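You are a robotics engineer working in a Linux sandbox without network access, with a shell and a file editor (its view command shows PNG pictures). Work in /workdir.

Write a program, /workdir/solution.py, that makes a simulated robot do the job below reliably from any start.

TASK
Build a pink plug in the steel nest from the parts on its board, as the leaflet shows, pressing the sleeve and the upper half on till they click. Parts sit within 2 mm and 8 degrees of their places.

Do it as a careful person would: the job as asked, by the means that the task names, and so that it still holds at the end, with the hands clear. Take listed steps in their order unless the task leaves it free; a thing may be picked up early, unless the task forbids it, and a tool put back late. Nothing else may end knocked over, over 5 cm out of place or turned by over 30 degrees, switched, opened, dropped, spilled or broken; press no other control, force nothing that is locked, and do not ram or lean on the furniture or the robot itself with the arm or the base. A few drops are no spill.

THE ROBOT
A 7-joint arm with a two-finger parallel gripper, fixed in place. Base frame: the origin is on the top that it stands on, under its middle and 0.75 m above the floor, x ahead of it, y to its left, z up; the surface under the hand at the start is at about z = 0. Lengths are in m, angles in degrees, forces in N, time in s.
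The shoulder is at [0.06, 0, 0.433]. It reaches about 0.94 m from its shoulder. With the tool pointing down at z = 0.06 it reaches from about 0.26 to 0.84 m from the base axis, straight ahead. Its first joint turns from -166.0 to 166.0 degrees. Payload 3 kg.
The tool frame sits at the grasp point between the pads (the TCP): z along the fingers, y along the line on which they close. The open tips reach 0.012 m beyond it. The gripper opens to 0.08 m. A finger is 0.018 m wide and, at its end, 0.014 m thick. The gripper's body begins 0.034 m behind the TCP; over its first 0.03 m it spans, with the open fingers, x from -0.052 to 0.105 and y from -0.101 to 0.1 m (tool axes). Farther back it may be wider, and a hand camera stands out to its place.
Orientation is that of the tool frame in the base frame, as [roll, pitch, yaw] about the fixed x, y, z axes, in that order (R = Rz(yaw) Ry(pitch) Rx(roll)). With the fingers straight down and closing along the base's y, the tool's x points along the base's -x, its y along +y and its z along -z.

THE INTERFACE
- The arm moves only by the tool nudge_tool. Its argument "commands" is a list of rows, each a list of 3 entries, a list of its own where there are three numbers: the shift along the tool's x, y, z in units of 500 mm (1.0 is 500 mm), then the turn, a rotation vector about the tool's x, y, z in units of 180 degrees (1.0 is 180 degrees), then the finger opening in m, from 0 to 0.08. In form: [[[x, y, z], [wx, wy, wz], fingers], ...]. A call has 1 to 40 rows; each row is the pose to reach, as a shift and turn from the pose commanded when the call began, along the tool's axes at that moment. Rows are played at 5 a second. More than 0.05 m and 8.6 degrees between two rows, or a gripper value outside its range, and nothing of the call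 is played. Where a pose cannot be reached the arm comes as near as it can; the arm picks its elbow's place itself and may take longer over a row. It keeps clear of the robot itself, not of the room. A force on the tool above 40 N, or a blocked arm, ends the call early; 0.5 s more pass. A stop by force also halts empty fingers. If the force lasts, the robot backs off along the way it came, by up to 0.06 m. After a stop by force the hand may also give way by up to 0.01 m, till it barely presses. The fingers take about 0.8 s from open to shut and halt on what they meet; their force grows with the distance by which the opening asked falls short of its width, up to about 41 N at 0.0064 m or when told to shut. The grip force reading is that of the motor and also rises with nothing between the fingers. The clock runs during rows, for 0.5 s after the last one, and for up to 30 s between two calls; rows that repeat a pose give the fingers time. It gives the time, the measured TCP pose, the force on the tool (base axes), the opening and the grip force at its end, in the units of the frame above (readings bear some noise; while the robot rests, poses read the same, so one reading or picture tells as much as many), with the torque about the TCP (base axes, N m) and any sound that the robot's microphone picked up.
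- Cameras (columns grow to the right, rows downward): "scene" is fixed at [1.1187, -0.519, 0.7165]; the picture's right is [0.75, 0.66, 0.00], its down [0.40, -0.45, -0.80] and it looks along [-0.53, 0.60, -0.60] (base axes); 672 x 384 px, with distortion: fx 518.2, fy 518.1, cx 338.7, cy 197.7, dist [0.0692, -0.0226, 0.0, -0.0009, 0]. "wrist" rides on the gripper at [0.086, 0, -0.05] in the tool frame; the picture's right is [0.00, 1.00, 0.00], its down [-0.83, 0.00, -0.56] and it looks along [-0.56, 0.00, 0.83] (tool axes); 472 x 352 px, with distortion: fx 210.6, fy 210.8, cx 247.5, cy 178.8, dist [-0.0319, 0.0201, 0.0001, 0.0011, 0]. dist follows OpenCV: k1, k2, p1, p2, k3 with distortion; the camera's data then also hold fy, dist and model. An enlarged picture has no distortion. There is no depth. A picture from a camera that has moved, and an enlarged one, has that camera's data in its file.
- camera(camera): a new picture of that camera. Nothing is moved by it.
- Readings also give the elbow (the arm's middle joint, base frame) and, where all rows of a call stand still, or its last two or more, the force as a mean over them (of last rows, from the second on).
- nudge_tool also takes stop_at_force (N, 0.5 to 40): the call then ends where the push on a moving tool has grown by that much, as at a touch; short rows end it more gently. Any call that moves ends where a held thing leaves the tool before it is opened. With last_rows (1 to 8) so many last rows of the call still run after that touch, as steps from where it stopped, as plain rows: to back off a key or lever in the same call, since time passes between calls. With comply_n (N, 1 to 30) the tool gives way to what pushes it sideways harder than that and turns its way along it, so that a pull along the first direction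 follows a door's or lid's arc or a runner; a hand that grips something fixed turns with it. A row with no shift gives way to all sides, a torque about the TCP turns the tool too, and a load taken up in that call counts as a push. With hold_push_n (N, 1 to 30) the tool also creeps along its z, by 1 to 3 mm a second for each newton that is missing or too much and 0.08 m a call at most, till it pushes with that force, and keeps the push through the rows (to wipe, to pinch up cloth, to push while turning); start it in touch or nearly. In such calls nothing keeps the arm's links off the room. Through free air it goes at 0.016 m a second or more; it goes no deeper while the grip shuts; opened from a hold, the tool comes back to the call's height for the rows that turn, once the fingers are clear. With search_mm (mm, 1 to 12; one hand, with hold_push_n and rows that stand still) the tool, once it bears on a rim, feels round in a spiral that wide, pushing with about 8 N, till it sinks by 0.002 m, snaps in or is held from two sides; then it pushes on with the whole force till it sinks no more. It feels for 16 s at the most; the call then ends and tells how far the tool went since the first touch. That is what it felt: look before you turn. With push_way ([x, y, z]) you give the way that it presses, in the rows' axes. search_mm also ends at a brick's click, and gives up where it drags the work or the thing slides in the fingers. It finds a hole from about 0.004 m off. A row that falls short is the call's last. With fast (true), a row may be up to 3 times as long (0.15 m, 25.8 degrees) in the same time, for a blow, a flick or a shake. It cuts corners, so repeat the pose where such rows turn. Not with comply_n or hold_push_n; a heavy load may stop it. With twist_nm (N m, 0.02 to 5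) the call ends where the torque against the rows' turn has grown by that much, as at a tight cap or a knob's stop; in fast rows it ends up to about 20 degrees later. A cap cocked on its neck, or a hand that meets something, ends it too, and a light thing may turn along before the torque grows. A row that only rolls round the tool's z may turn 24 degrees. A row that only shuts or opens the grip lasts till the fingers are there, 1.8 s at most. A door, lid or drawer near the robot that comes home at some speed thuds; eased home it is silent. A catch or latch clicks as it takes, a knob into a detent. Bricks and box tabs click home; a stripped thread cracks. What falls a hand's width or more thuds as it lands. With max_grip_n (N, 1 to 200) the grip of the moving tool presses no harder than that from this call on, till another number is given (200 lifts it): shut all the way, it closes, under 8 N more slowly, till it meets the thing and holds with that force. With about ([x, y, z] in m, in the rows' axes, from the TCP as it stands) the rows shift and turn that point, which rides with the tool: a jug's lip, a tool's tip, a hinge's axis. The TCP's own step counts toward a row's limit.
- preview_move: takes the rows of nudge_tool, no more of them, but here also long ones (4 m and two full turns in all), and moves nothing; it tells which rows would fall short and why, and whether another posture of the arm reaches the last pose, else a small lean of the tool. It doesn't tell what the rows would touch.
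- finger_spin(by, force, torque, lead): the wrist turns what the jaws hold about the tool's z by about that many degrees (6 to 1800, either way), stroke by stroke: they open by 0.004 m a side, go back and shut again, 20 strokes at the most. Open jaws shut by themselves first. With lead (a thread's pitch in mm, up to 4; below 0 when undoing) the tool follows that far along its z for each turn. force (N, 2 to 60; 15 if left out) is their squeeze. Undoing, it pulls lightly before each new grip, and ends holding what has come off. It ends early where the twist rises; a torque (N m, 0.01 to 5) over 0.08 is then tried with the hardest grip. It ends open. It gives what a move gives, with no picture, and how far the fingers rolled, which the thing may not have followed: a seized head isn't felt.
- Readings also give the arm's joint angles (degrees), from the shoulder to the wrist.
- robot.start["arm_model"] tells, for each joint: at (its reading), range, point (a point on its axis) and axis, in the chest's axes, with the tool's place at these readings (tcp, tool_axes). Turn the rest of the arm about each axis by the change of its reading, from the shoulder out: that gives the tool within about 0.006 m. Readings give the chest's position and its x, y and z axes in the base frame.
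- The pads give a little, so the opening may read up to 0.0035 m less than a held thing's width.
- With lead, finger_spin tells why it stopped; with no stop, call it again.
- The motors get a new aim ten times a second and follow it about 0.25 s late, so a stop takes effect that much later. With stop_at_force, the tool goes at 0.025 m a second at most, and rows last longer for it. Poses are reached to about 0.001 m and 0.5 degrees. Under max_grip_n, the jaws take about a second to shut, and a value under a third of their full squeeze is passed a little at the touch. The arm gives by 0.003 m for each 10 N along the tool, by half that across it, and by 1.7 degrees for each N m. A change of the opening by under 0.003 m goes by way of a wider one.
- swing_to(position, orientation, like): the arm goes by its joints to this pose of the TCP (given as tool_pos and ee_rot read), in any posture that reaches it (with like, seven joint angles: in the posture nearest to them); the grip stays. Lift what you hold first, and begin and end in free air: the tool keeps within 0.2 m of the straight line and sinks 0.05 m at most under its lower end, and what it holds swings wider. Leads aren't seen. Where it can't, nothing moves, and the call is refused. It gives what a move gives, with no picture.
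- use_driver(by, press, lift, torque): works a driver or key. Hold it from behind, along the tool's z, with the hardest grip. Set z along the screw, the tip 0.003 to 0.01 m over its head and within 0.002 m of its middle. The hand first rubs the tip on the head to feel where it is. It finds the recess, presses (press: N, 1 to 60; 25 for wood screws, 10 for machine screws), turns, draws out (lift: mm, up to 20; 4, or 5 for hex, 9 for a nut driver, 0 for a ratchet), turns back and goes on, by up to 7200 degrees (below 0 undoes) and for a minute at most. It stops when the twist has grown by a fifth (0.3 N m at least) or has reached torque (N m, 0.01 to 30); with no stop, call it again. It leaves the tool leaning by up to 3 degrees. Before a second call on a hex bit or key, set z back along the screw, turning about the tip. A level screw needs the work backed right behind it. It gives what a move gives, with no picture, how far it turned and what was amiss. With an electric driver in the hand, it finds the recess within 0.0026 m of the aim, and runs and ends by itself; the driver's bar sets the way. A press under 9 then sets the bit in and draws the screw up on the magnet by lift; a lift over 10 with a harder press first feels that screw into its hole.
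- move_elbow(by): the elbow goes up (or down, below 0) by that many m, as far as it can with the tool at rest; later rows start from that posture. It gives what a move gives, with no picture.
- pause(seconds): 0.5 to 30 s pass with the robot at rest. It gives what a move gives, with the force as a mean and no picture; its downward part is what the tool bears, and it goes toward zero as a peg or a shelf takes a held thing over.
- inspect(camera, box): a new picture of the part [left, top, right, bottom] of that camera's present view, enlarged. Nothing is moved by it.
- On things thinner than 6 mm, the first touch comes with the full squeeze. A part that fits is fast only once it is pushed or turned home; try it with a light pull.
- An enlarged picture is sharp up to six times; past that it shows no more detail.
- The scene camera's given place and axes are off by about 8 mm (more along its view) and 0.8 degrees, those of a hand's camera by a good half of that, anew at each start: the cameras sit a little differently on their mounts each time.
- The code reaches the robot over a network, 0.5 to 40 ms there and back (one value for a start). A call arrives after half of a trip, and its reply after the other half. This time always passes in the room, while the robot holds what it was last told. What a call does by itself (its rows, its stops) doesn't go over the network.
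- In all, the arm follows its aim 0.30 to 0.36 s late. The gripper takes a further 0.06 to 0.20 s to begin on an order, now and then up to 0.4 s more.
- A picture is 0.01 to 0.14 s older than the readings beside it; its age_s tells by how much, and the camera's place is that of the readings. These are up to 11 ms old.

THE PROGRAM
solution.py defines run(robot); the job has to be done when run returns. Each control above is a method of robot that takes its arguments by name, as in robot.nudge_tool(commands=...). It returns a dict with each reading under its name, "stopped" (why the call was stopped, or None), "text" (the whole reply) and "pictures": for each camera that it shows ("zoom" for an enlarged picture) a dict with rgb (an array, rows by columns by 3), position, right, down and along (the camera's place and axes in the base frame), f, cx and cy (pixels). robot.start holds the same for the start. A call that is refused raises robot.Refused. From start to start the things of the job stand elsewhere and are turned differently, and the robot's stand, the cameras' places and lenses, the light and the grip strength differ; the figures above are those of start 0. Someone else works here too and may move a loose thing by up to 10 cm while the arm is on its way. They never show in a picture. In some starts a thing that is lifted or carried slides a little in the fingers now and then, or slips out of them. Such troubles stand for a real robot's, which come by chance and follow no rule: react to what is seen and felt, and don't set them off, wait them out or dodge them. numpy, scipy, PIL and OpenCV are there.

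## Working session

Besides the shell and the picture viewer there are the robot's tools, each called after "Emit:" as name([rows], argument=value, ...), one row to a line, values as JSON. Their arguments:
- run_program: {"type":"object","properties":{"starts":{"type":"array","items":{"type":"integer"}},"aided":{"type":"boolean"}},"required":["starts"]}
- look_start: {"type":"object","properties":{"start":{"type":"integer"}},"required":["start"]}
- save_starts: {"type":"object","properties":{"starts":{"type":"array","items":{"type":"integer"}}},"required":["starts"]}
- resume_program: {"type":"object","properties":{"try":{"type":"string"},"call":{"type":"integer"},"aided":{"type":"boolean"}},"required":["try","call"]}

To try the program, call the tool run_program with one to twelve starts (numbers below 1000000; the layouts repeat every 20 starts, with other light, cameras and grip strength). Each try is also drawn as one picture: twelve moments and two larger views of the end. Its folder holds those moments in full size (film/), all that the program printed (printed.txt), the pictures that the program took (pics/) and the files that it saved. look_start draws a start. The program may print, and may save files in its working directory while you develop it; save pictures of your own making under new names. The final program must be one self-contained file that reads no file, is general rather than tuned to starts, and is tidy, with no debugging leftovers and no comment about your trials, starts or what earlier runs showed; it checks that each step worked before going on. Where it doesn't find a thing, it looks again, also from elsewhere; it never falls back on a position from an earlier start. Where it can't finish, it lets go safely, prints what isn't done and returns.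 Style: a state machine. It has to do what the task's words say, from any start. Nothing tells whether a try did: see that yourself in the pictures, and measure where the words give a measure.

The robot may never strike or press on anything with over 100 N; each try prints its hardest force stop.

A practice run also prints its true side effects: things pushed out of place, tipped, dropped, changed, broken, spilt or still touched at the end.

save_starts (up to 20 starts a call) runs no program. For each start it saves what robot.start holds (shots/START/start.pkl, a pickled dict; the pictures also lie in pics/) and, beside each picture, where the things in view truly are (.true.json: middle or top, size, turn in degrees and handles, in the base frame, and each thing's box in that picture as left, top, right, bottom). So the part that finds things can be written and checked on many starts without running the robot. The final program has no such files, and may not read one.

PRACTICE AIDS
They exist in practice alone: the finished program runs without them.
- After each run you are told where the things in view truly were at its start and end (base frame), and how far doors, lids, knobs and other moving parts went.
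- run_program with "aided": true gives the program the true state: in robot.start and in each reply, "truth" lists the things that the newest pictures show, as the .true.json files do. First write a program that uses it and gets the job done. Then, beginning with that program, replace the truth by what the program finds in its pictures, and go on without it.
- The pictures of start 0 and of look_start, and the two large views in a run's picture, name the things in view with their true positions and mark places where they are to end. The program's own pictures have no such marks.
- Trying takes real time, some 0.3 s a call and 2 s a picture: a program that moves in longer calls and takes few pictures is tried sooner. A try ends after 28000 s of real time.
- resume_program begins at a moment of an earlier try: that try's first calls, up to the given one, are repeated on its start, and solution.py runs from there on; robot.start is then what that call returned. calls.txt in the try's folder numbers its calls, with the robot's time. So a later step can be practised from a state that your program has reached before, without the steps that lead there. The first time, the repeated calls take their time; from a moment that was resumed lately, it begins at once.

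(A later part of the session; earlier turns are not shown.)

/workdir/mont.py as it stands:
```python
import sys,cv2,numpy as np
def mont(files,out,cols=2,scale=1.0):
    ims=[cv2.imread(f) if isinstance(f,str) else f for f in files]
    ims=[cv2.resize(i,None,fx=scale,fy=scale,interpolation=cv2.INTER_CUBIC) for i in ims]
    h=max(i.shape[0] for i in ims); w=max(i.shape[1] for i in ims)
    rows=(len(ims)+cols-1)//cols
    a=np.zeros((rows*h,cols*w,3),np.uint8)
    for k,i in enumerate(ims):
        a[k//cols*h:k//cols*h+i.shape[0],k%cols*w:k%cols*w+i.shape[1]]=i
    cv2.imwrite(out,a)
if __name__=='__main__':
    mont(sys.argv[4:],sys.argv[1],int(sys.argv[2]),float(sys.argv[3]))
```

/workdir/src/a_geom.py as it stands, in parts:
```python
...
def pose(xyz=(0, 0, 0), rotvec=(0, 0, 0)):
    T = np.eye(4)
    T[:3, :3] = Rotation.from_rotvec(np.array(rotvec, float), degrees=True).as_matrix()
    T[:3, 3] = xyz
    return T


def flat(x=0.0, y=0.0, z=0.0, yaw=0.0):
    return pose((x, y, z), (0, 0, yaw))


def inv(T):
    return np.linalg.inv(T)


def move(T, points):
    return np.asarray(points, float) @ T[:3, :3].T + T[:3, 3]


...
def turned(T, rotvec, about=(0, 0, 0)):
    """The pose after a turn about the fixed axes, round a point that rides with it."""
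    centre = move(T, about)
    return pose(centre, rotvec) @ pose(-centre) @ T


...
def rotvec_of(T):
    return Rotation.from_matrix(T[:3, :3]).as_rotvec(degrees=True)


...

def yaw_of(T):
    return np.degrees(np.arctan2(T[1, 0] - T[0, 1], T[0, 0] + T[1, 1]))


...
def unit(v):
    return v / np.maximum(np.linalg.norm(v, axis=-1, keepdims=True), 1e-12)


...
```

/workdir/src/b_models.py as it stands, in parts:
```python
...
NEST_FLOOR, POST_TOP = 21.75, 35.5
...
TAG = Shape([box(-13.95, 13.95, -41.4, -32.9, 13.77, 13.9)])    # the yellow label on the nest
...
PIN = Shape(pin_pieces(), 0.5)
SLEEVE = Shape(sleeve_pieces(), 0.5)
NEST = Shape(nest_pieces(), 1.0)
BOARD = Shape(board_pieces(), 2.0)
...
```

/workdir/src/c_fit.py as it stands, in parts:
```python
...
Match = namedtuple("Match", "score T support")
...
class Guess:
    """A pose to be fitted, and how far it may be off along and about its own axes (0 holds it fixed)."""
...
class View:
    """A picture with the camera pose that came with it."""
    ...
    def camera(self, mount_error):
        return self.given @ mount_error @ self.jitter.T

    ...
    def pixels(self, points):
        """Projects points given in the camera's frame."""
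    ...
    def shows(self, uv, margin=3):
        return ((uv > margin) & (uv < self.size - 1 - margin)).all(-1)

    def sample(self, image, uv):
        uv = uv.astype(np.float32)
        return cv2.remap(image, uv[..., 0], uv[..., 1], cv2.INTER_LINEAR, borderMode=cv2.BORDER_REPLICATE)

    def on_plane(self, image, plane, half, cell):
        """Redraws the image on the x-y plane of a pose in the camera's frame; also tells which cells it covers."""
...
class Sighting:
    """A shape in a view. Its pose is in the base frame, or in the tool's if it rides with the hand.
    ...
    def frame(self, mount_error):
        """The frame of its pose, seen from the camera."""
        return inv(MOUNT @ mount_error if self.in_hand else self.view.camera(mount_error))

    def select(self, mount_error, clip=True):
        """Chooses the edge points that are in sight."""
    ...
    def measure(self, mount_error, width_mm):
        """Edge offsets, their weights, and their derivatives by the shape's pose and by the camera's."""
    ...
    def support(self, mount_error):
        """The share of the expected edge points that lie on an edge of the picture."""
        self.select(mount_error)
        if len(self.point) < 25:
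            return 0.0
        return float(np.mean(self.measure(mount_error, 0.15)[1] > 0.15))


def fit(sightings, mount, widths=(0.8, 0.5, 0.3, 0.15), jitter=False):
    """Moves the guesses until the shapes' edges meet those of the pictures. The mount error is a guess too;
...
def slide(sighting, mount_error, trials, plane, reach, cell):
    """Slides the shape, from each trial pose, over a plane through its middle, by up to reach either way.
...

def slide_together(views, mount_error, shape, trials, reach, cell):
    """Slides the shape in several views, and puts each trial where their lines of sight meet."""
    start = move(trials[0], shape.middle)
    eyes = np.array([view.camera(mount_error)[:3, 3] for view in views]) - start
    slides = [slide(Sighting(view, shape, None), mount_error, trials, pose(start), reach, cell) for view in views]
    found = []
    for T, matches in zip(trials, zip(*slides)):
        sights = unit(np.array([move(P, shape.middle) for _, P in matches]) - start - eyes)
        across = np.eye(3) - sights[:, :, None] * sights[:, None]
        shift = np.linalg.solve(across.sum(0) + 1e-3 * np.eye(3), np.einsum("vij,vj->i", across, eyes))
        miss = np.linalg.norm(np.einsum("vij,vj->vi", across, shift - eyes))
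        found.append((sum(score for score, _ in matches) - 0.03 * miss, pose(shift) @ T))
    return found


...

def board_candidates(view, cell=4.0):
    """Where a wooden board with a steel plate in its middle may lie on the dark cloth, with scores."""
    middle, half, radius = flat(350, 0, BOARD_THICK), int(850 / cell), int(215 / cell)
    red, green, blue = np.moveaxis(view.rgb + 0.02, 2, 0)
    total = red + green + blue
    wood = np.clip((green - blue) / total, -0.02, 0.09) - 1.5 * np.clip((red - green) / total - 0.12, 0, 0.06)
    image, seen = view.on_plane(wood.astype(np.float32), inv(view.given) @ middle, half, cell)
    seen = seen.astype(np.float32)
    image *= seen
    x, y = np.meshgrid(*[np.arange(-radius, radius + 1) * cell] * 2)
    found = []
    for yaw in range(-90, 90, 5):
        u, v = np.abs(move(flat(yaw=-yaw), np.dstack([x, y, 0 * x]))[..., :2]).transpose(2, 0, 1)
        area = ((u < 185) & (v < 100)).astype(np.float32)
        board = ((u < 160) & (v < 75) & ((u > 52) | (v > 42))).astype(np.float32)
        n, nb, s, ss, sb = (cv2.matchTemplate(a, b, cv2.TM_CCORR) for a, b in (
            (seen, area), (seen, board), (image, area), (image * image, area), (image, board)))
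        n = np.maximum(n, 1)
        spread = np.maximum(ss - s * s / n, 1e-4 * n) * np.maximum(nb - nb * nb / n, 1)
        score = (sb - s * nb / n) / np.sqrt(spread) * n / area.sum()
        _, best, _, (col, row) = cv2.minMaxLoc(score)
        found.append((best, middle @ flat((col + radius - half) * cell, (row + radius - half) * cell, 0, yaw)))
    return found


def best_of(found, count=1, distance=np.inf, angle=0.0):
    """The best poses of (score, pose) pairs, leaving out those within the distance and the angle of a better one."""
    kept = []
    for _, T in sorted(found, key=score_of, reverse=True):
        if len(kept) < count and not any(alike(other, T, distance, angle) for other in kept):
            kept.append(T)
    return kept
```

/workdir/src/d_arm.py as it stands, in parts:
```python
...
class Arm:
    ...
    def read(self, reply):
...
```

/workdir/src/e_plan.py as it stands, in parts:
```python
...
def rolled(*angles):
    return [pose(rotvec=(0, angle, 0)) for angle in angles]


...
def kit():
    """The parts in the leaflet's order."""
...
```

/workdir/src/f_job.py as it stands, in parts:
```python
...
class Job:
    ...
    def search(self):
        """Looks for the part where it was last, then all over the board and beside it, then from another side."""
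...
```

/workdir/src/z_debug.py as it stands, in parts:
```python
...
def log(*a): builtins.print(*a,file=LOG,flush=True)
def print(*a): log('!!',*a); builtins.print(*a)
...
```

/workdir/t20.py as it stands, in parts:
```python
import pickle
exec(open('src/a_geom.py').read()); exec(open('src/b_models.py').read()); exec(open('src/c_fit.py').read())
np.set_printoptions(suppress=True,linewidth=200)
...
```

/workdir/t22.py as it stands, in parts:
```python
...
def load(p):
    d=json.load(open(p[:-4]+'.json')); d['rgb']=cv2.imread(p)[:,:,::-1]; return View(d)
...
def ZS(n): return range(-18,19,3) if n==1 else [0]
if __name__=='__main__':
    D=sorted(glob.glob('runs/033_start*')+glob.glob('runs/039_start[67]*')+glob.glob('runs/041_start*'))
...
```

```bash
cd /workdir && cat t18.py | head -40; grep -v "^      preview" runs/041_start41/log.txt | cut -c1-150 | awk '/carry \[first pin\]/{f=1} f' | head -24; grep -v "^      preview" runs/039_start62/log.txt | cut -c1-150 | awk '/carry \[first pin\]/{f=1} f' | head -24; grep -c preview runs/041_start41/log.txt runs/039_start62/log.txt
```

```text
exec(''.join(open(f'src/{f}.py').read()+'\n' for f in 'a_geom b_models c_fit d_arm e_plan f_job'.split()))
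np.set_printoptions(suppress=True,linewidth=200)
def show(T): return np.round(np.r_[T[:3,3],rotvec_of(T)],1)
nest=flat(269.3,-240.9,8.9,-44.85)
parts=kit()
for p in parts: p.T=nest@p.home
parts[0].T=nest@LOWER_SEAT; parts[1].T=parts[0].T@parts[1].seat
p=parts[2]; T=nest@pose((13.8,8.25,31),(7.6,-59.1,-24.2))
things=[(BOARD,nest),(NEST,nest)]+[(q.shape,q.T) for q in parts if q is not p]
w,t=Relief(nest,things,1.0),Relief(nest,things,0.5)
for g in grasps(p,T,parts[0].T@p.seat,w,t)[:20]: print(round(g.cost,1),g.hold.axis,g.direct,g.opening,show(inv(nest)@g.tool@FLIP),round(heading(g.tool)),round(bite_of(inv(g.tool)@T,g.hold),1))
carry [first pin] call 59 t 74.2 cpu 4
    held 13 [ 0.37  0.03 -0.01  0.54 -0.47  0.18] 0.9 bite 1.4 gap 28.1 vs seat 
      call 62 76.5 F [-1.14, 0.45, 0.2] z 0.0672 gap 0.0022 None stopped in row 7: the held thing left the tool; the commande
!! first pin, carry: stopped in row 7: the held thing left the tool; the commanded pose is now the measured one
recover [first pin] call 62 t 76.5 cpu 4
approach [first pin] call 64 t 79.2 cpu 4
search [first pin] call 64 t 79.2 cpu 4
    see 14 nest [ 0.05 -0.06 -0.16  0.02  0.1   0.01] 0.79
    examine [ 78. -20.   6.] -> [ 69.84 -12.89   2.05 -30.54  87.03  20.89] tilt 91 483 0.86
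review [first pin] call 79 t 89.8 cpu 7
    see 15 nest [-0.14  0.07 -0.15 -0.05  0.05  0.01] 0.89
    see 16 low [-0.25 -1.61 21.61 -0.09  0.15 -0.11] 0.8
grasp [first pin] call 82 t 94.6 cpu 8
!! first pin, grasp: the hand cannot get at it
recover [first pin] call 82 t 94.6 cpu 8
approach [first pin] call 84 t 97.7 cpu 8
search [first pin] call 84 t 97.7 cpu 8
    see 17 nest [ 0.11 -0.25 -0.19  0.02  0.11 -0.01] 0.8
    examine [ 78. -20.   6.] -> [ 69.91 -12.92   2.17 -30.55  87.17  20.78] tilt 92 489 0.86
review [first pin] call 99 t 107.5 cpu 11
    see 18 nest [-0.1   0.01  0.16 -0.05  0.03  0.02] 0.89
    see 19 low [-0.28 -1.67 21.96 -0.11  0.13 -0.07] 0.78
grasp [first pin] call 102 t 112.6 cpu 12
!! first pin, grasp: the hand cannot get at it
carry [first pin] call 58 t 71.6 cpu 4
    held 15 [ 0.18 -0.01  0.04  0.49  0.25  0.08] 0.91 bite 1.44 gap 28.2 vs seat 
      call 61 74.2 F [-0.22, 0.17, 0.1] z 0.0679 gap 0.007 None stopped in row 7: the held thing left the tool; the commande
!! first pin, carry: stopped in row 7: the held thing left the tool; the commanded pose is now the measured one
recover [first pin] call 61 t 74.2 cpu 4
approach [first pin] call 63 t 77.0 cpu 4
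search [first pin] call 63 t 77.0 cpu 4
    see 16 nest [-0.09 -0.11 -0.11  0.05  0.2   0.07] 0.8
    examine [10.  5.  6.] -> [  -7.75   20.     36.91 -123.3  -119.36   -5.96] tilt 171 96 0.49
    examine [ 19. -28.   6.] -> [  20.48  -41.41   16.28  108.91 -131.13   -1.53] tilt 170 -12 0.33
    examine [151. -33.   6.] -> [137.66 -34.74   9.74   0.27  -0.37   0.43] tilt 1 247 0.67
      SHORT call 117 row 8 (row 8: joint 4 at its end (1 is at the shoulder); short by 0.01 m and 0.0 degrees) [0.3591, 0.0241, 0.1982] [18.8, -8.2, -
      SHORT call 121 row 1 (row 1: joint 4 at its end (1 is at the shoulder); short by 0.0 m and 0.0 degrees) [0.3497, 0.019, 0.199] [26.8, -10.3, -29
      SHORT call 122 row 1 (row 1: joint 4 at its end (1 is at the shoulder); short by 0.007 m and 0.0 degrees) [0.3497, 0.019, 0.199] [26.8, -10.3, -
      SHORT call 123 row 1 (row 1: joint 4 at its end (1 is at the shoulder); short by 0.007 m and 0.0 degrees) [0.3497, 0.019, 0.199] [26.8, -10.3, -
    examine [-103.   68.    6.] -> [-117.9    74.81    7.97 -119.95  116.04  -12.4 ] tilt 165 37 0.39
    examine [-122.   70.    6.] -> [-122.71   59.93   18.27  -12.4   -13.85  -89.19] tilt 17 72 0.42
      SHORT call 142 row 5 (row 5: the arm can't take that pose from this posture; short by 0.024 m and 0.0 degrees) [0.306, 0.0399, 0.1309] [4.6, 14.
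      call 143 181.3 F [-0.3, 0.4, -0.6] z 0.1582 gap 0.08 None stopped in row 11: the arm was blocked (arm near the robot's
review [first pin] call 169 t 193.9 cpu 47
    see 17 nest [ 0.17  0.32 -0.17  0.16  0.09  0.2 ] 0.86
    see 18 low [ 0.31 -1.42 21.74  0.05  0.03  0.34] 0.66
grasp [first pin] call 172 t 196.6 cpu 48
!! first pin, grasp: the hand cannot get at it
runs/041_start41/log.txt:1
runs/039_start62/log.txt:40
```

```bash
cd /workdir && a=$(ls runs/041_start41/pics/*zoom.png | tail -3); b=$(ls runs/039_start62/pics/*zoom.png | tail -3); python3 mont.py /tmp/m.png 3 0.9 $a $b
```

```text
(no output)
```

View /tmp/m.png

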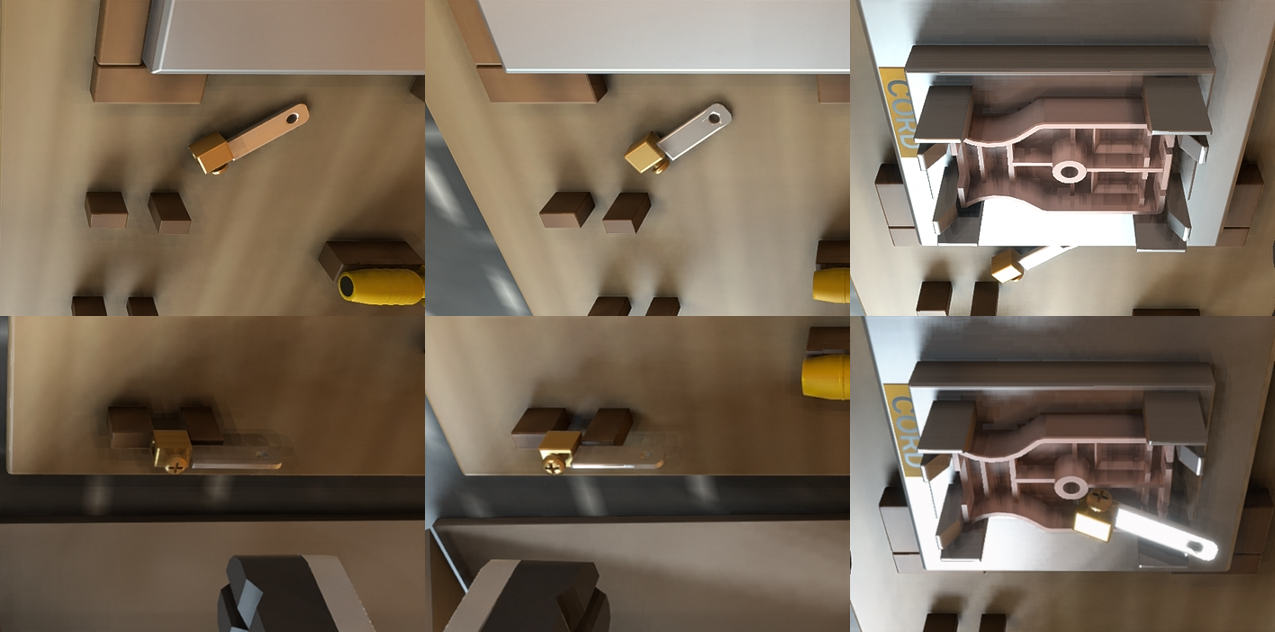

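```bash
cd /workdir && cat > mkcases.py <<'EOF'
# collects the examine calls of runs into cases/*.pkl
import glob,re,json,sys,pickle,os
import numpy as np, cv2
def vecs(l): return [np.array([float(x) for x in m.split()]) for m in re.findall(r'\[([-\d. e+]*)\]',l)]
os.makedirs('cases',exist_ok=True)
def raw(p):
    d=json.load(open(p[:-4]+'.json')); d['path']=p; return d
for d in sys.argv[1:]:
    if not os.path.exists(d+'/log.txt'): continue
    L=open(d+'/log.txt').read().split('\n')
    calls=[l.split() for l in open(d+'/calls.txt')]
    ins=[int(c[0]) for c in calls if c[-1]=='inspect']
    pics=sorted(glob.glob(d+'/pics/*_zoom.png'),key=lambda p:int(os.path.basename(p).split('_')[0]))
    if len(ins)!=len(pics): print(d,'mismatch',len(ins),len(pics)); continue
    heads=[i for i,l in enumerate(L) if re.match(r'[a-z_]+ \[',l)]
    seen=set()
    for a,b in zip(heads,heads[1:]):
        if not L[a].startswith('search'): continue
        m=[l for l in L[:a] if l.startswith('    mount')]
        if not m: continue
        mount,nest=vecs(m[-1]); part=re.search(r'\[(.*)\]',L[a])[1]
        c0,c1=(int(re.search(r'call (\d+)',L[k])[1]) for k in (a,b))
        P=[raw(p) for n,p in zip(ins,pics) if c0<n<=c1]
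        ex=[l for l in L[a:b] if l.startswith('    examine')]
        low=[p for p in P[1:] if p['position'][2]<0.19]
        tiles=[p for p in P[1:] if p['position'][2]>=0.19]
        if len(low)!=3*len(ex): print(d,'views',len(low),len(ex)); continue
        for k,l in enumerate(ex):
            spot,res=vecs(l); key=(part,*np.round(spot[:2]/6))
            if key in seen: continue
            seen.add(key)
            name=f"{d.split('/')[-1].replace('start','')}_{c0}_{k}"
            pickle.dump(dict(part=part,mount=mount,nest=nest,spot=spot,res=res,sup=float(l.split()[-1]),views=low[3*k:3*k+3],tiles=tiles),open(f'cases/{name}.pkl','wb'))
EOF
python3 mkcases.py runs/02[6-9]* runs/03* runs/041*; ls cases | wc -l; python3 - <<'EOF'
import glob,pickle
for f in sorted(glob.glob('/workdir/cases/*.pkl')):
    c=pickle.load(open(f,'rb')); print(f[15:-4],c['part'][:6],c['spot'][:2].astype(int),c['sup'],end=' | ')
EOF
```

```text
runs/034_start87 mismatch 56 3
runs/035_start87 mismatch 56 3
runs/036_start87 mismatch 53 0
runs/037_start132 mismatch 63 0
93
026_42_171_0 upper  [-113   39] 0.37 | 026_42_171_1 upper  [-105   49] 0.78 | 026_45_27_0 lower  [-112  -27] 0.84 | 026_45_83_0 first  [ 6 10] 0.82 | 026_46_214_0 upper  [-114   38] 0.84 | 033_112_100_1 lower  [-27  -7] 0.82 | 033_112_52_0 lower  [-29  30] 0.3 | 033_112_52_1 lower  [-31  -8] 0.83 | 033_132_62_0 lower  [72  0] 0.85 | 033_51_189_0 lower  [79 16] 0.88 | 033_52_180_0 sleeve [  7 -28] 0.82 | 033_68_1017_0 second [  7 -31] 0.43 | 033_68_1630_0 second [13  7] 0.55 | 033_68_1630_1 second [0 8] 0.42 | 033_68_1630_3 second [-121   68] 0.49 | 033_68_1716_2 second [135 -44] 0.5 | 033_68_1716_5 second [55 50] 0.31 | 033_68_252_0 upper  [-112   38] 0.62 | 033_68_252_1 upper  [-104   47] 0.73 | 033_68_433_10 upper  [-28 -22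] 0.31 | 033_68_433_11 upper  [-183   35] 0.29 | 033_68_433_12 upper  [-182    3] 0.26 | 033_68_433_13 upper  [12 91] 0.23 | 033_68_433_14 upper  [42 98] 0.19 | 033_68_433_15 upper  [ 39 198] 0.35 | 033_68_433_16 upper  [-248  161] 0.29 | 033_68_433_17 upper  [-160  100] 0.27 | 033_68_433_18 upper  [-234   56] 0.18 | 033_68_433_19 upper  [-103 -183] 0.51 | 033_68_433_2 upper  [-64  63] 0.22 | 033_68_433_20 upper  [-140  -89] 0.3 | 033_68_433_21 upper  [-110 -171] 0.46 | 033_68_433_22 upper  [ 47 -96] 0.32 | 033_68_433_23 upper  [ -22 -127] 0.26 | 033_68_433_24 upper  [ -53 -181] 0.45 | 033_68_433_25 upper  [-185 -107] 0.24 | 033_68_433_26 upper  [-223 -142] 0.26 | 033_68_433_27 upper  [176 -54] 0.39 | 033_68_433_28 upper  [124  97] 0.32 | 033_68_433_29 upper  [182 134] 0.34 | 033_68_433_3 upper  [-76  61] 0.25 | 033_68_433_30 upper  [62 89] 0.36 | 033_68_433_31 upper  [ 137 -180] 0.44 | 033_68_433_32 upper  [ 113 -173] 0.5 | 033_68_433_4 upper  [-114   54] 0.62 | 033_68_433_5 upper  [-143  100] 0.29 | 033_68_433_6 upper  [-114   90] 0.26 | 033_68_433_7 upper  [-74  88] 0.21 | 033_68_433_8 upper  [ 6 -2] 0.53 | 033_68_433_9 upper  [11 32] 0.36 | 033_68_803_0 second [  9 -32] 0.49 | 033_68_803_1 second [16 10] 0.55 | 033_68_803_2 second [ 1 10] 0.59 | 033_68_803_3 second [-102   69] 0.46 | 033_68_803_4 second [-120   70] 0.41 | 033_68_803_5 second [-113   61] 0.42 | 033_68_914_2 second [15 10] 0.55 | 033_68_914_3 second [-102   68] 0.46 | 033_87_204_0 upper  [-112   38] 0.82 | 039_62_280_0 first  [152 -18] 0.74 | 039_62_303_0 first  [152 -24] 0.74 | 039_62_462_0 first  [14  3] 0.71 | 039_62_63_0 first  [10  5] 0.49 | 039_62_63_1 first  [ 19 -28] 0.33 | 039_62_63_2 first  [151 -33] 0.67 | 039_62_63_3 first  [-103   68] 0.39 | 039_62_63_4 first  [-122   70] 0.42 | 039_70_185_0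 sleeve [  4 -51] 0.49 | 039_70_185_1 sleeve [13 16] 0.38 | 039_70_185_2 sleeve [-1 15] 0.56 | 039_70_185_3 sleeve [-102   68] 0.25 | 039_70_185_4 sleeve [-121   70] 0.39 | 039_70_300_0 sleeve [  3 -55] 0.52 | 039_70_300_1 sleeve [13  9] 0.53 | 039_70_300_3 sleeve [-102   69] 0.32 | 039_70_417_5 sleeve [  1 -42] 0.46 | 039_70_719_5 sleeve [4 2] 0.53 | 039_70_969_0 sleeve [  4 -55] 0.47 | 039_71_1074_0 second [-4 16] 0.57 | 039_71_1074_2 second [115  41] 0.49 | 039_71_252_0 upper  [74  1] 0.89 | 039_71_287_0 sleeve [ -7 -65] 0.84 | 039_71_442_0 sleeve [ -6 -53] 0.72 | 039_71_545_0 sleeve [114  37] 0.78 | 039_71_577_0 second [10 11] 0.39 | 039_71_577_1 second [-4 10] 0.63 | 039_71_577_2 second [115  39] 0.42 | 039_71_772_0 second [ 8 11] 0.4 | 039_71_978_0 second [-3 16] 0.64 | 041_41_64_0 first  [ 78 -20] 0.86 | 041_44_213_0 second [ 95 -46] 0.91 | 041_44_95_0 first  [ 95 -45] 0.92 | 041_48_149_0 sleeve [  7 -29] 0.89 | 
```

```bash
cd /workdir && cat > tid.py <<'EOF'
import glob,json,sys,pickle,time
for f in 'a_geom b_models c_fit d_arm e_plan'.split(): exec(open(f'src/{f}.py').read())
cv2.setNumThreads(1)
np.set_printoptions(suppress=True,linewidth=200)
def show(T): return np.round(np.r_[T[:3,3],rotvec_of(T)],1)
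def load(d):
    d=dict(d); 
    if 'rgb' not in d: d['rgb']=cv2.imread(d['path'])[:,:,::-1]
    return View(d)
def P(v): return pose(v[:3],v[3:])
def case(name):
    c=pickle.load(open(f'cases/{name}.pkl','rb'))
    nest,M=P(c['nest']),P(c['mount']); parts=kit(); k=[p.name for p in parts].index(c['part'])
    for i,p in enumerate(parts): p.T=nest@LOWER_SEAT@p.seat if i<k else nest@p.home
    if 'poses' in c:
        for p,T in zip(parts,c['poses']): p.T=T
    things=[(BOARD,nest),(NEST,nest)]+[(p.shape,p.T) for i,p in enumerate(parts) if i!=k]
    return [load(v) for v in c['views']],M,parts[k],move(nest,c['spot']),things,nest,c
LOWER_SEAT = flat(0, -1.52, NEST_FLOOR)
def draw(views,M,shape,T,things,text='',size=320):
    ims=[]
    for v in views:
        im=np.ascontiguousarray((v.rgb[:,:,::-1]*255).astype(np.uint8))
        if T is not None:
            s=Sighting(v,shape,Guess(T),hiders=things); s.select(M)
            if len(s.point)>=5:
                uv=v.pixels(move(s.frame(M)@T,s.point)); _,w,_,_=s.measure(M,0.15)
                for p,k in zip(uv,w): cv2.circle(im,tuple((p*16).astype(int)),10,(0,255,0) if k>0.15 else (255,0,0),-1,cv2.LINE_AA,4)
        ims.append(im[16:336,76:396] if size==320 else im)
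    im=np.hstack(ims); cv2.putText(im,text,(5,18),0,0.55,(0,0,255),2); return im
if __name__=='__main__':
    out=[]
    for name in sys.argv[1:]:
        views,M,part,spot,things,nest,c=case(name)
        out.append(draw(views,M,part.shape,nest@P(c['res']),things,name+' %.2f'%c['sup']))
    cv2.imwrite('/tmp/m.png',np.vstack(out))
EOF
python3 tid.py 039_62_63_0 039_70_185_0 033_68_803_1 039_71_577_1
```

```text
(no output)
```

View /tmp/m.png

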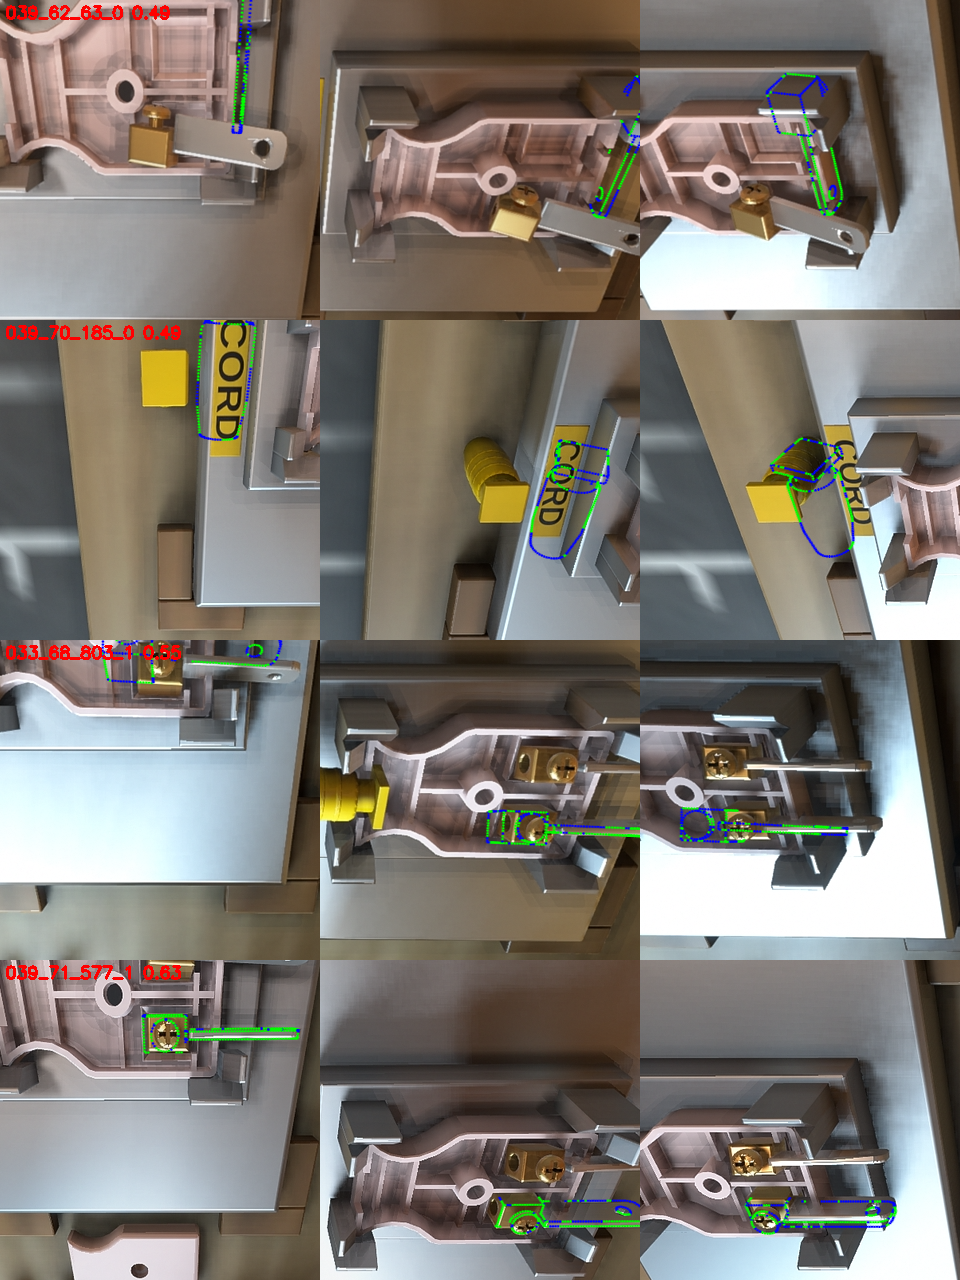

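```bash
cd /workdir && cp -r src src_c6 && python3 - <<'EOF'
s=open('src/c_fit.py').read()
a=s.index('def slide_together'); b=s.index('def board_candidates')
new='''def slide_together(views, mount_error, shape, trials, pivot, reach, cell):
    """Slides the shape in several views, and puts each trial where their lines of sight meet.
    The trials all have the pivot, a point of the shape, in the same place."""
    start = move(trials[0], pivot)
    eyes = np.array([view.camera(mount_error)[:3, 3] for view in views]) - start
    slides = [slide(Sighting(view, shape, None), mount_error, trials, pose(start), reach, cell) for view in views]
    found = []
    for T, matches in zip(trials, zip(*slides)):
        sights = unit(np.array([move(P, pivot) for _, P in matches]) - start - eyes)
        across = np.eye(3) - sights[:, :, None] * sights[:, None]
        shift = np.linalg.solve(across.sum(0) + 1e-3 * np.eye(3), np.einsum("vij,vj->i", across, eyes))
        miss = np.linalg.norm(np.einsum("vij,vj->vi", across, shift - eyes))
        found.append((sum(score for score, _ in matches) - 0.03 * miss, pose(shift) @ T))
    return found


def lying(rests, pivot, spot):
    """Poses with the pivot on the spot, in each of the rests and turned every way."""
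    return [flat(*spot, yaw) @ rest @ pose(-pivot) for rest in rests for yaw in range(0, 360, 10)]


def identify(views, mount_error, shape, rests, pivot, spot, reach, hiders):
    """The match in which the shape, with its pivot within reach of the spot, explains the views best.
    What the hiders cover counts half as missing, so that a known thing is not taken for the shape."""
    def fitted(T):
        guess = Guess(T, (4, 4, 4, 15, 15, 15))
        whole = [Sighting(view, shape, guess) for view in views]
        fit(whole, Guess(mount_error), (1.5, 0.8, 0.5, 0.3, 0.15), jitter=True)
        shown = [Sighting(view, shape, guess, hiders=hiders) for view in views]
        hits = sum(s.support(mount_error) * len(s.point) for s in shown)
        count = max(1, sum(len(s.point) for s in whole + shown) / 2)
        return Match(hits - 0.35 * count, guess.T, hits / count)

    def leaning(T, step):
        leans = [turned(T, (step * x, step * y, 0), shape.middle) for x, y in product(range(-2, 3), repeat=2)]
        return best_of(slide_together(views, mount_error, shape, leans, shape.middle, 4, 0.4), 2)

    trials = lying(rests, pivot, spot)
    seeds = best_of(slide_together(views, mount_error, shape, trials, pivot, reach, 0.6), 8, angle=40)
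    best = max((fitted(T) for seed in seeds for T in (seed, leaning(seed, 15)[0])), key=score_of)
    overturned = turned(best.T, 180 * best.T[:3, 1], shape.middle)
    return max([best] + [fitted(T) for T in leaning(best.T, 5) + leaning(overturned, 5)], key=score_of)


def yellowness(view, mount_error, known, spot):
    """How much yellower each pixel is than what lies round it, but for the known things."""
    eye = inv(view.camera(mount_error))
    scale = view.focal[0] / move(eye, spot)[2]
    _, green, blue = np.moveaxis(view.rgb, 2, 0)
    tint = cv2.GaussianBlur((green - blue) / (green + blue + 0.3), (0, 0), 0.4 * scale)
    tint = cv2.morphologyEx(tint, cv2.MORPH_TOPHAT, np.ones((int(15 * scale),) * 2))
    for shape, T in known:
        for piece in shape.pieces:
            outline = cv2.convexHull(view.pixels(move(eye @ T, piece)).astype(np.int32))
            cv2.fillConvexPoly(tint, outline, 0)
            cv2.polylines(tint, [outline], True, 0, int(2.5 * scale) + 1)
    return cv2.GaussianBlur(tint, (0, 0), 1.5 * scale)


def yellow_spots(view, mount_error, known, plane, reach):
    """Where on the plane small yellow things show, and how strongly."""
    tint = yellowness(view, mount_error, known, plane[:3, 3])
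    tint, seen = view.on_plane(tint, inv(view.camera(mount_error)) @ plane, reach, 1.0)
    peaks = np.argwhere((tint == cv2.dilate(tint, np.ones((9, 9)))) & (tint > 0.07) & seen)
    return [(tint[row, col], plane @ flat(col - reach, row - reach)) for row, col in peaks]


def yellow_core(views, mount_error, known, spot):
    """The place near the spot where the views agree that something yellow is."""
    points = spot + np.moveaxis(np.mgrid[-15:16, -15:16, -30:31], 0, -1).reshape(31 * 31, -1, 3)
    score = 0
    for view in views:
        uv = view.pixels(move(inv(view.camera(mount_error)), points))
        score += np.sqrt(np.maximum(view.sample(yellowness(view, mount_error, known, spot), uv), 0)) * view.shows(uv)
    near = np.linalg.norm(points - points[score == score.max()][0], axis=2) < 14
    return points[near & (score >= 0.92 * score.max())].mean(0)


'''
open('src/c_fit.py','w').write(s[:a]+new+s[b:])
s=open('src/a_geom.py').read()
s=s.replace('''def yaw_of(T)''','''def yaw_of(T)''')
open('src/a_geom.py','w').write(s)
EOF
cat > t23.py <<'EOF'
exec(open('tid.py').read().split("if __name__")[0])
from multiprocessing import Pool
def one(name):
    views,M,part,spot,things,nest,c=case(name); t=time.process_time()
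    known=[(TAG,nest)]+[(s,T) for s,T in things if s in (PIN,SLEEVE)]
    if part.shape in (PIN,SLEEVE):
        core=yellow_core(views,M,known,spot+(0,0,0 if 'poses' in c else 12))
        pivot=np.array((0,-10.3,4.5)) if part.shape is PIN else np.zeros(3)
        rests=part.rests if part.shape is PIN else [pose(rotvec=(p,0,0))@r for p in (0,40,-40,90,-90) for r in rolled(0,45)]
        if part.shape is PIN: rests=rests+[pose(rotvec=(30,0,0))@r for r in rolled(0,90,-90,180)]
        m=identify(views,M,part.shape,rests,pivot,core,5,things)
    else:
        core=spot; pivot=part.shape.middle; m=identify(views,M,part.shape,part.rests,pivot,spot,20,things)
    print(name,c['part'][:6],'core',move(inv(nest),core).round(1),'d',np.linalg.norm(move(m.T,pivot)-core).round(1),show(inv(nest)@m.T),round(m.score),round(m.support,2),'was',c['sup'],round(time.process_time()-t,1),flush=True)
    return draw(views,M,part.shape,m.T,things,name+' %.2f'%m.support)
if __name__=='__main__':
    with Pool(2) as p: out=p.map(one,sys.argv[1:],1)
    cv2.imwrite('/tmp/m.png',np.vstack(out[:4]))
EOF
python3 t23.py 039_62_63_0 039_70_185_0 033_68_803_2 039_71_577_1 039_62_462_0 039_70_300_0 039_70_969_0 026_45_83_0 033_52_180_0 039_71_287_0 039_71_442_0 039_71_545_0 041_41_64_0 041_44_95_0 041_48_149_0 039_62_280_0 033_68_1630_1 039_71_1074_0 039_71_978_0 039_62_63_3 039_70_185_2
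```

```text
039_70_185_0 sleeve core [ -0.5 -50.8  18.2] d 6.6 [ -0.3 -50.4  11.6  69.5  69.7  70.6] 321 0.92 was 0.49 3.5
039_62_63_0 first  core [ 7.5  4.9 30.3] d 0.7 [ 13.2  14.4  32.7  10.  -86.7 -19.7] 506 0.87 was 0.49 4.3
033_68_803_2 second core [-5.3 10.8 29. ] d 0.5 [ -3.1  20.9  23.7  -4.5 -20.6  -3.2] 423 0.8 was 0.59 4.1
039_71_577_1 second core [-7.6 11.  28.9] d 1.3 [ -8.8  21.2  32.    0.2 143.6  -3.6] 162 0.57 was 0.63 4.3
039_62_462_0 first  core [ 7.7  4.6 29.9] d 0.6 [ 13.4  14.2  32.4   9.9 -86.7 -19.7] 499 0.87 was 0.71 4.2
039_70_300_0 sleeve core [ -0.4 -50.9  17.8] d 6.1 [ -0.1 -50.3  11.7  69.2  69.7  70.4] 331 0.92 was 0.52 3.5
039_70_969_0 sleeve core [ -0.5 -51.   17.9] d 6.1 [  -0.3  -50.6   11.8    0.9 -126.4 -127.3] 331 0.92 was 0.47 3.6
026_45_83_0 first  core [ 5.7  8.7 28.6] d 0.8 [ 5.9 19.5 23.5  0.4  0.5 -0.1] 385 0.82 was 0.82 4.1
033_52_180_0 sleeve core [  0.8 -25.1  34.2] d 5.9 [  0.7 -30.   30.9   5.6  88.5   3. ] 385 0.84 was 0.82 3.9
039_71_287_0 sleeve core [ -6.4 -68.1   6.5] d 2.5 [  -4.9  -66.3    5.5  -81.     1.6 -160.7] 384 0.84 was 0.84 3.6
039_71_442_0 sleeve core [ -3.2 -53.4   6.6] d 2.6 [ -1.2 -53.    5.   -0.2  -0.9  92.8] 280 0.73 was 0.72 3.7
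039_71_545_0 sleeve core [110.2  32.1  17.6] d 3.4 [112.   34.2  15.7   4.9 -42.    0.4] 364 0.79 was 0.78 4.0
041_41_64_0 first  core [ 78.  -19.3   4.1] d 1.7 [ 69.8 -12.9   2.1 -30.5  87.1  20.9] 483 0.86 was 0.86 4.2
041_44_95_0 first  core [ 92.7 -45.1  15.3] d 1.8 [ 94.  -34.8  12.   -0.3   0.8  -0.8] 552 0.92 was 0.92 4.1
041_48_149_0 sleeve core [  1.2 -24.2  29.5] d 6.3 [  1.4 -30.5  29.9   0.6   0.1  10.1] 392 0.88 was 0.89 3.8
039_62_280_0 first  core [138.5 -33.    7.2] d 7.7 [137.9 -26.5   9.4   0.3  -0.5  -0.4] 328 0.74 was 0.74 4.4
033_68_1630_1 second core [-5.8  8.5 29.2] d 0.6 [ -3.1  19.4  25.6   3.1 -31.1  -2.5] 342 0.71 was 0.42 4.1
039_71_1074_0 second core [-8.3 17.  31.5] d 1.1 [ -9.3  24.1  23.1 -29.9   0.6   0.8] 263 0.68 was 0.57 4.3
039_71_978_0 second core [-7.1 16.8 30.3] d 3.2 [ -12.9    4.9   26.7 -109.     2.7 -131.6] 76 0.45 was 0.64 4.2
039_62_63_3 first  core [-115.    62.9   17.1] d 11.5 [-113.5   59.5   23.1 -109.3 -107.4    2.7] 29 0.39 was 0.39 4.1
039_70_185_2 sleeve core [-0.1 26.2 44.3] d 7.7 [  5.4  21.8  41.3 -25.2  93.6 118.9] 58 0.44 was 0.56 4.0
```

View /tmp/m.png

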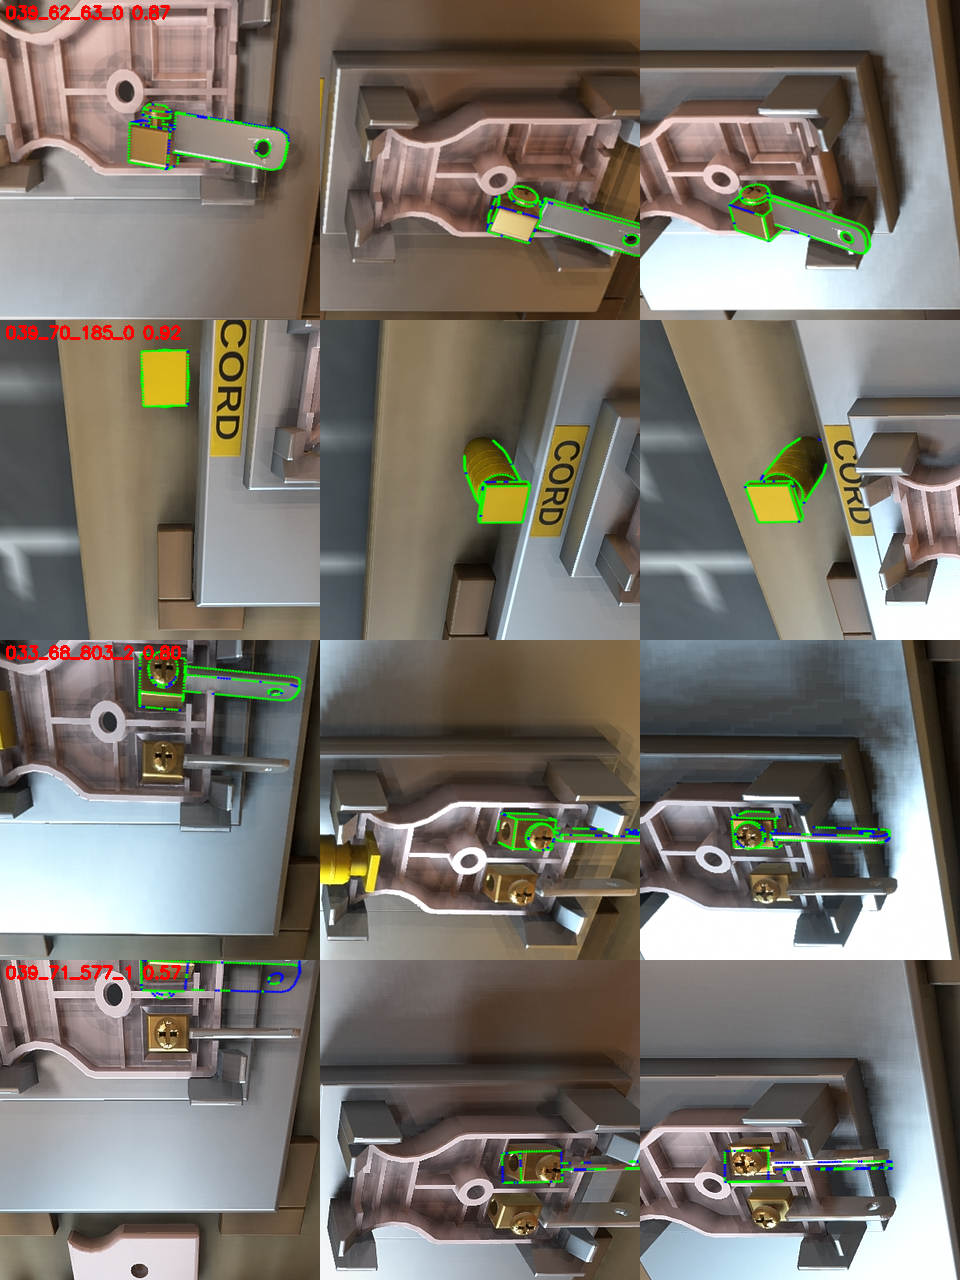

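```bash
cd /workdir && for d in runs/039_start{112,51,68,70,71,87,91} runs/041_start4[0456789]; do echo -n "$(basename $d) "; grep "    follow" $d/log.txt | head -4 | awk '{gsub(/[][]/," "); printf "(%5.2f %5.2f %5.2f) ",$2,$3,$7}'; awk '/^align \[upper/{f=1} f&&/see .* nest/{gsub(/[][]/," "); a=$4" "$5" "$6} f&&/^insert/{print "nest",a; exit}' $d/log.txt; echo; done | grep .; for d in runs/039_start{112,51,68,71,87,91} runs/041_start4[045679]; do grep -E "see [0-9]+ up" $d/log.txt | head -2 | tail -1| cut -c1-70 | tr '\n' ' '; awk '/^carry \[upper/{f=1} f&&/held/{gsub(/[][]/," "); x+=$3;y+=$4;z+=$5; g=$13} f&&/^insert/{print "held creep",x,y,z,g; exit}' $d/log.txt; done
```

```text
039_start112 ( 0.01 -1.30  0.25) ( 0.35 -1.30 -0.10) ( 0.59 -1.34  0.01) ( 0.57 -1.17  0.11) nest 0.07 -0.23 0.08
039_start51 (-0.30 -1.36 -0.31) ( 0.21 -1.36 -0.11) ( 0.46 -1.53  0.02) ( 0.61 -1.11 -0.12) nest -0.05 0.08 -0.25
039_start68 ( 0.31 -1.44  0.06) ( 0.46 -2.00 -0.07) ( 0.52 -2.16 -0.07) ( 0.45 -1.42 -0.21) nest -0.11 -0.03 0.07
039_start70 (-0.33 -1.70 -0.30) (-0.20 -2.14 -0.05) ( 0.16 -1.39  0.05) 
039_start71 (-0.31 -1.43 -0.65) ( 0.24 -1.50 -0.36) ( 0.22 -1.72 -0.37) ( 0.43 -1.07 -0.04) nest 0.28 -0.45 -0.33
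039_start87 ( 0.40 -2.06  0.17) ( 0.50 -1.40 -0.13) ( 0.30 -1.42 -0.13) ( 0.55 -1.09  0.11) nest -0.03 -0.1 -0.17
039_start91 (-0.77 -1.72  0.36) ( 0.42 -1.33 -0.05) ( 0.50 -2.22  0.02) ( 0.18 -1.50 -0.26) nest -0.11 0.69 0.19
041_start40 (-0.14 -0.78 -0.12) ( 0.45 -1.26 -0.02) ( 0.54 -1.48 -0.24) ( 0.61 -1.83  0.51) nest 0.13 -0.05 0.76
041_start44 ( 0.19 -1.73 -0.50) ( 0.38 -0.84 -0.47) ( 0.56 -1.91 -0.11) ( 0.72 -1.33  0.50) nest 1.15 0.5 1.46
041_start45 ( 0.18 -1.50 -0.04) ( 0.35 -1.35  0.02) ( 0.54 -1.50  0.38) ( 0.65 -1.79 -0.06) nest 0.48 -0.55 -0.33
041_start46 ( 0.08 -2.18  0.26) ( 0.55 -2.17 -0.14) ( 0.71 -2.11 -0.25) ( 0.32 -1.81 -0.22) nest 0.87 -0.31 1.03
041_start47 (-0.18 -2.23 -0.31) ( 0.11 -2.13  0.02) ( 0.20 -2.19 -0.08) ( 0.37 -1.24 -0.65) nest 0.32 -0.47 -0.02
041_start48 ( 0.11 -1.60  0.08) ( 0.18 -1.87 -0.10) ( 0.33 -2.14 -0.11) 
041_start49 ( 0.37 -1.24 -0.06) ( 0.35 -1.36 -0.17) ( 0.64 -2.07 -0.14) ( 0.50 -1.14  0.12) nest 0.15 0.14 -0.07
    see 56 up [-115.04   37.56   17.96   -0.1   179.99    0.03] 0.72 held creep 0.13 -0.16 0.18 26.9
    see 54 up [-115.47   38.49   17.78    0.07  179.96   -0.11] 0.63 held creep -0.66 0.01 -0.38 42.5
    see 54 up [-115.09   37.57   18.08   -0.08  179.99    0.15] 0.72 held creep 0.09 -0.18 3.23 27.2
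    see 42 up [-115.37   37.     18.67   -0.08 -179.82   -0.28] 0.84 held creep 0.69 -0.11 -0.84 42.4
    see 52 up [-115.09   38.18   18.15    0.09 -179.98   -0.02] 0.75 held creep -0.03 0.11 -0.14 27.3
    see 44 up [-114.95   38.88   17.83   -0.16 -179.87    0.1 ] 0.6 held creep -0.66 -0.01 -0.08 42.7
    see 54 up [-114.98   37.61   19.11    0.04  179.94    0.2 ] 0.74 held creep 0.07 -0.45 2.36 27.0
    see 98 up [-114.46   37.97   19.88   -0.15 -179.97    0.26] 0.74 held creep -0.04 0.24 1.89 27.5
    see 58 up [-114.6    38.63   17.89   -0.17  179.83    0.07] 0.61 held creep -0.53 0.41 -0.58 42.5
    see 52 up [-114.63   37.51   19.74    0.53 -179.95    0.04] 0.73 held creep 0.04 -0.02 -0.09 27.2
    see 48 up [-114.69   38.17   17.96   -0.33  179.92    0.02] 0.62 held creep 0.46 -0.03 -0.02 42.7
    see 48 up [-114.58   38.63   17.5    -0.37  179.97    0.06] 0.62 held creep 0.69 0.01 -0.58 42.4
```

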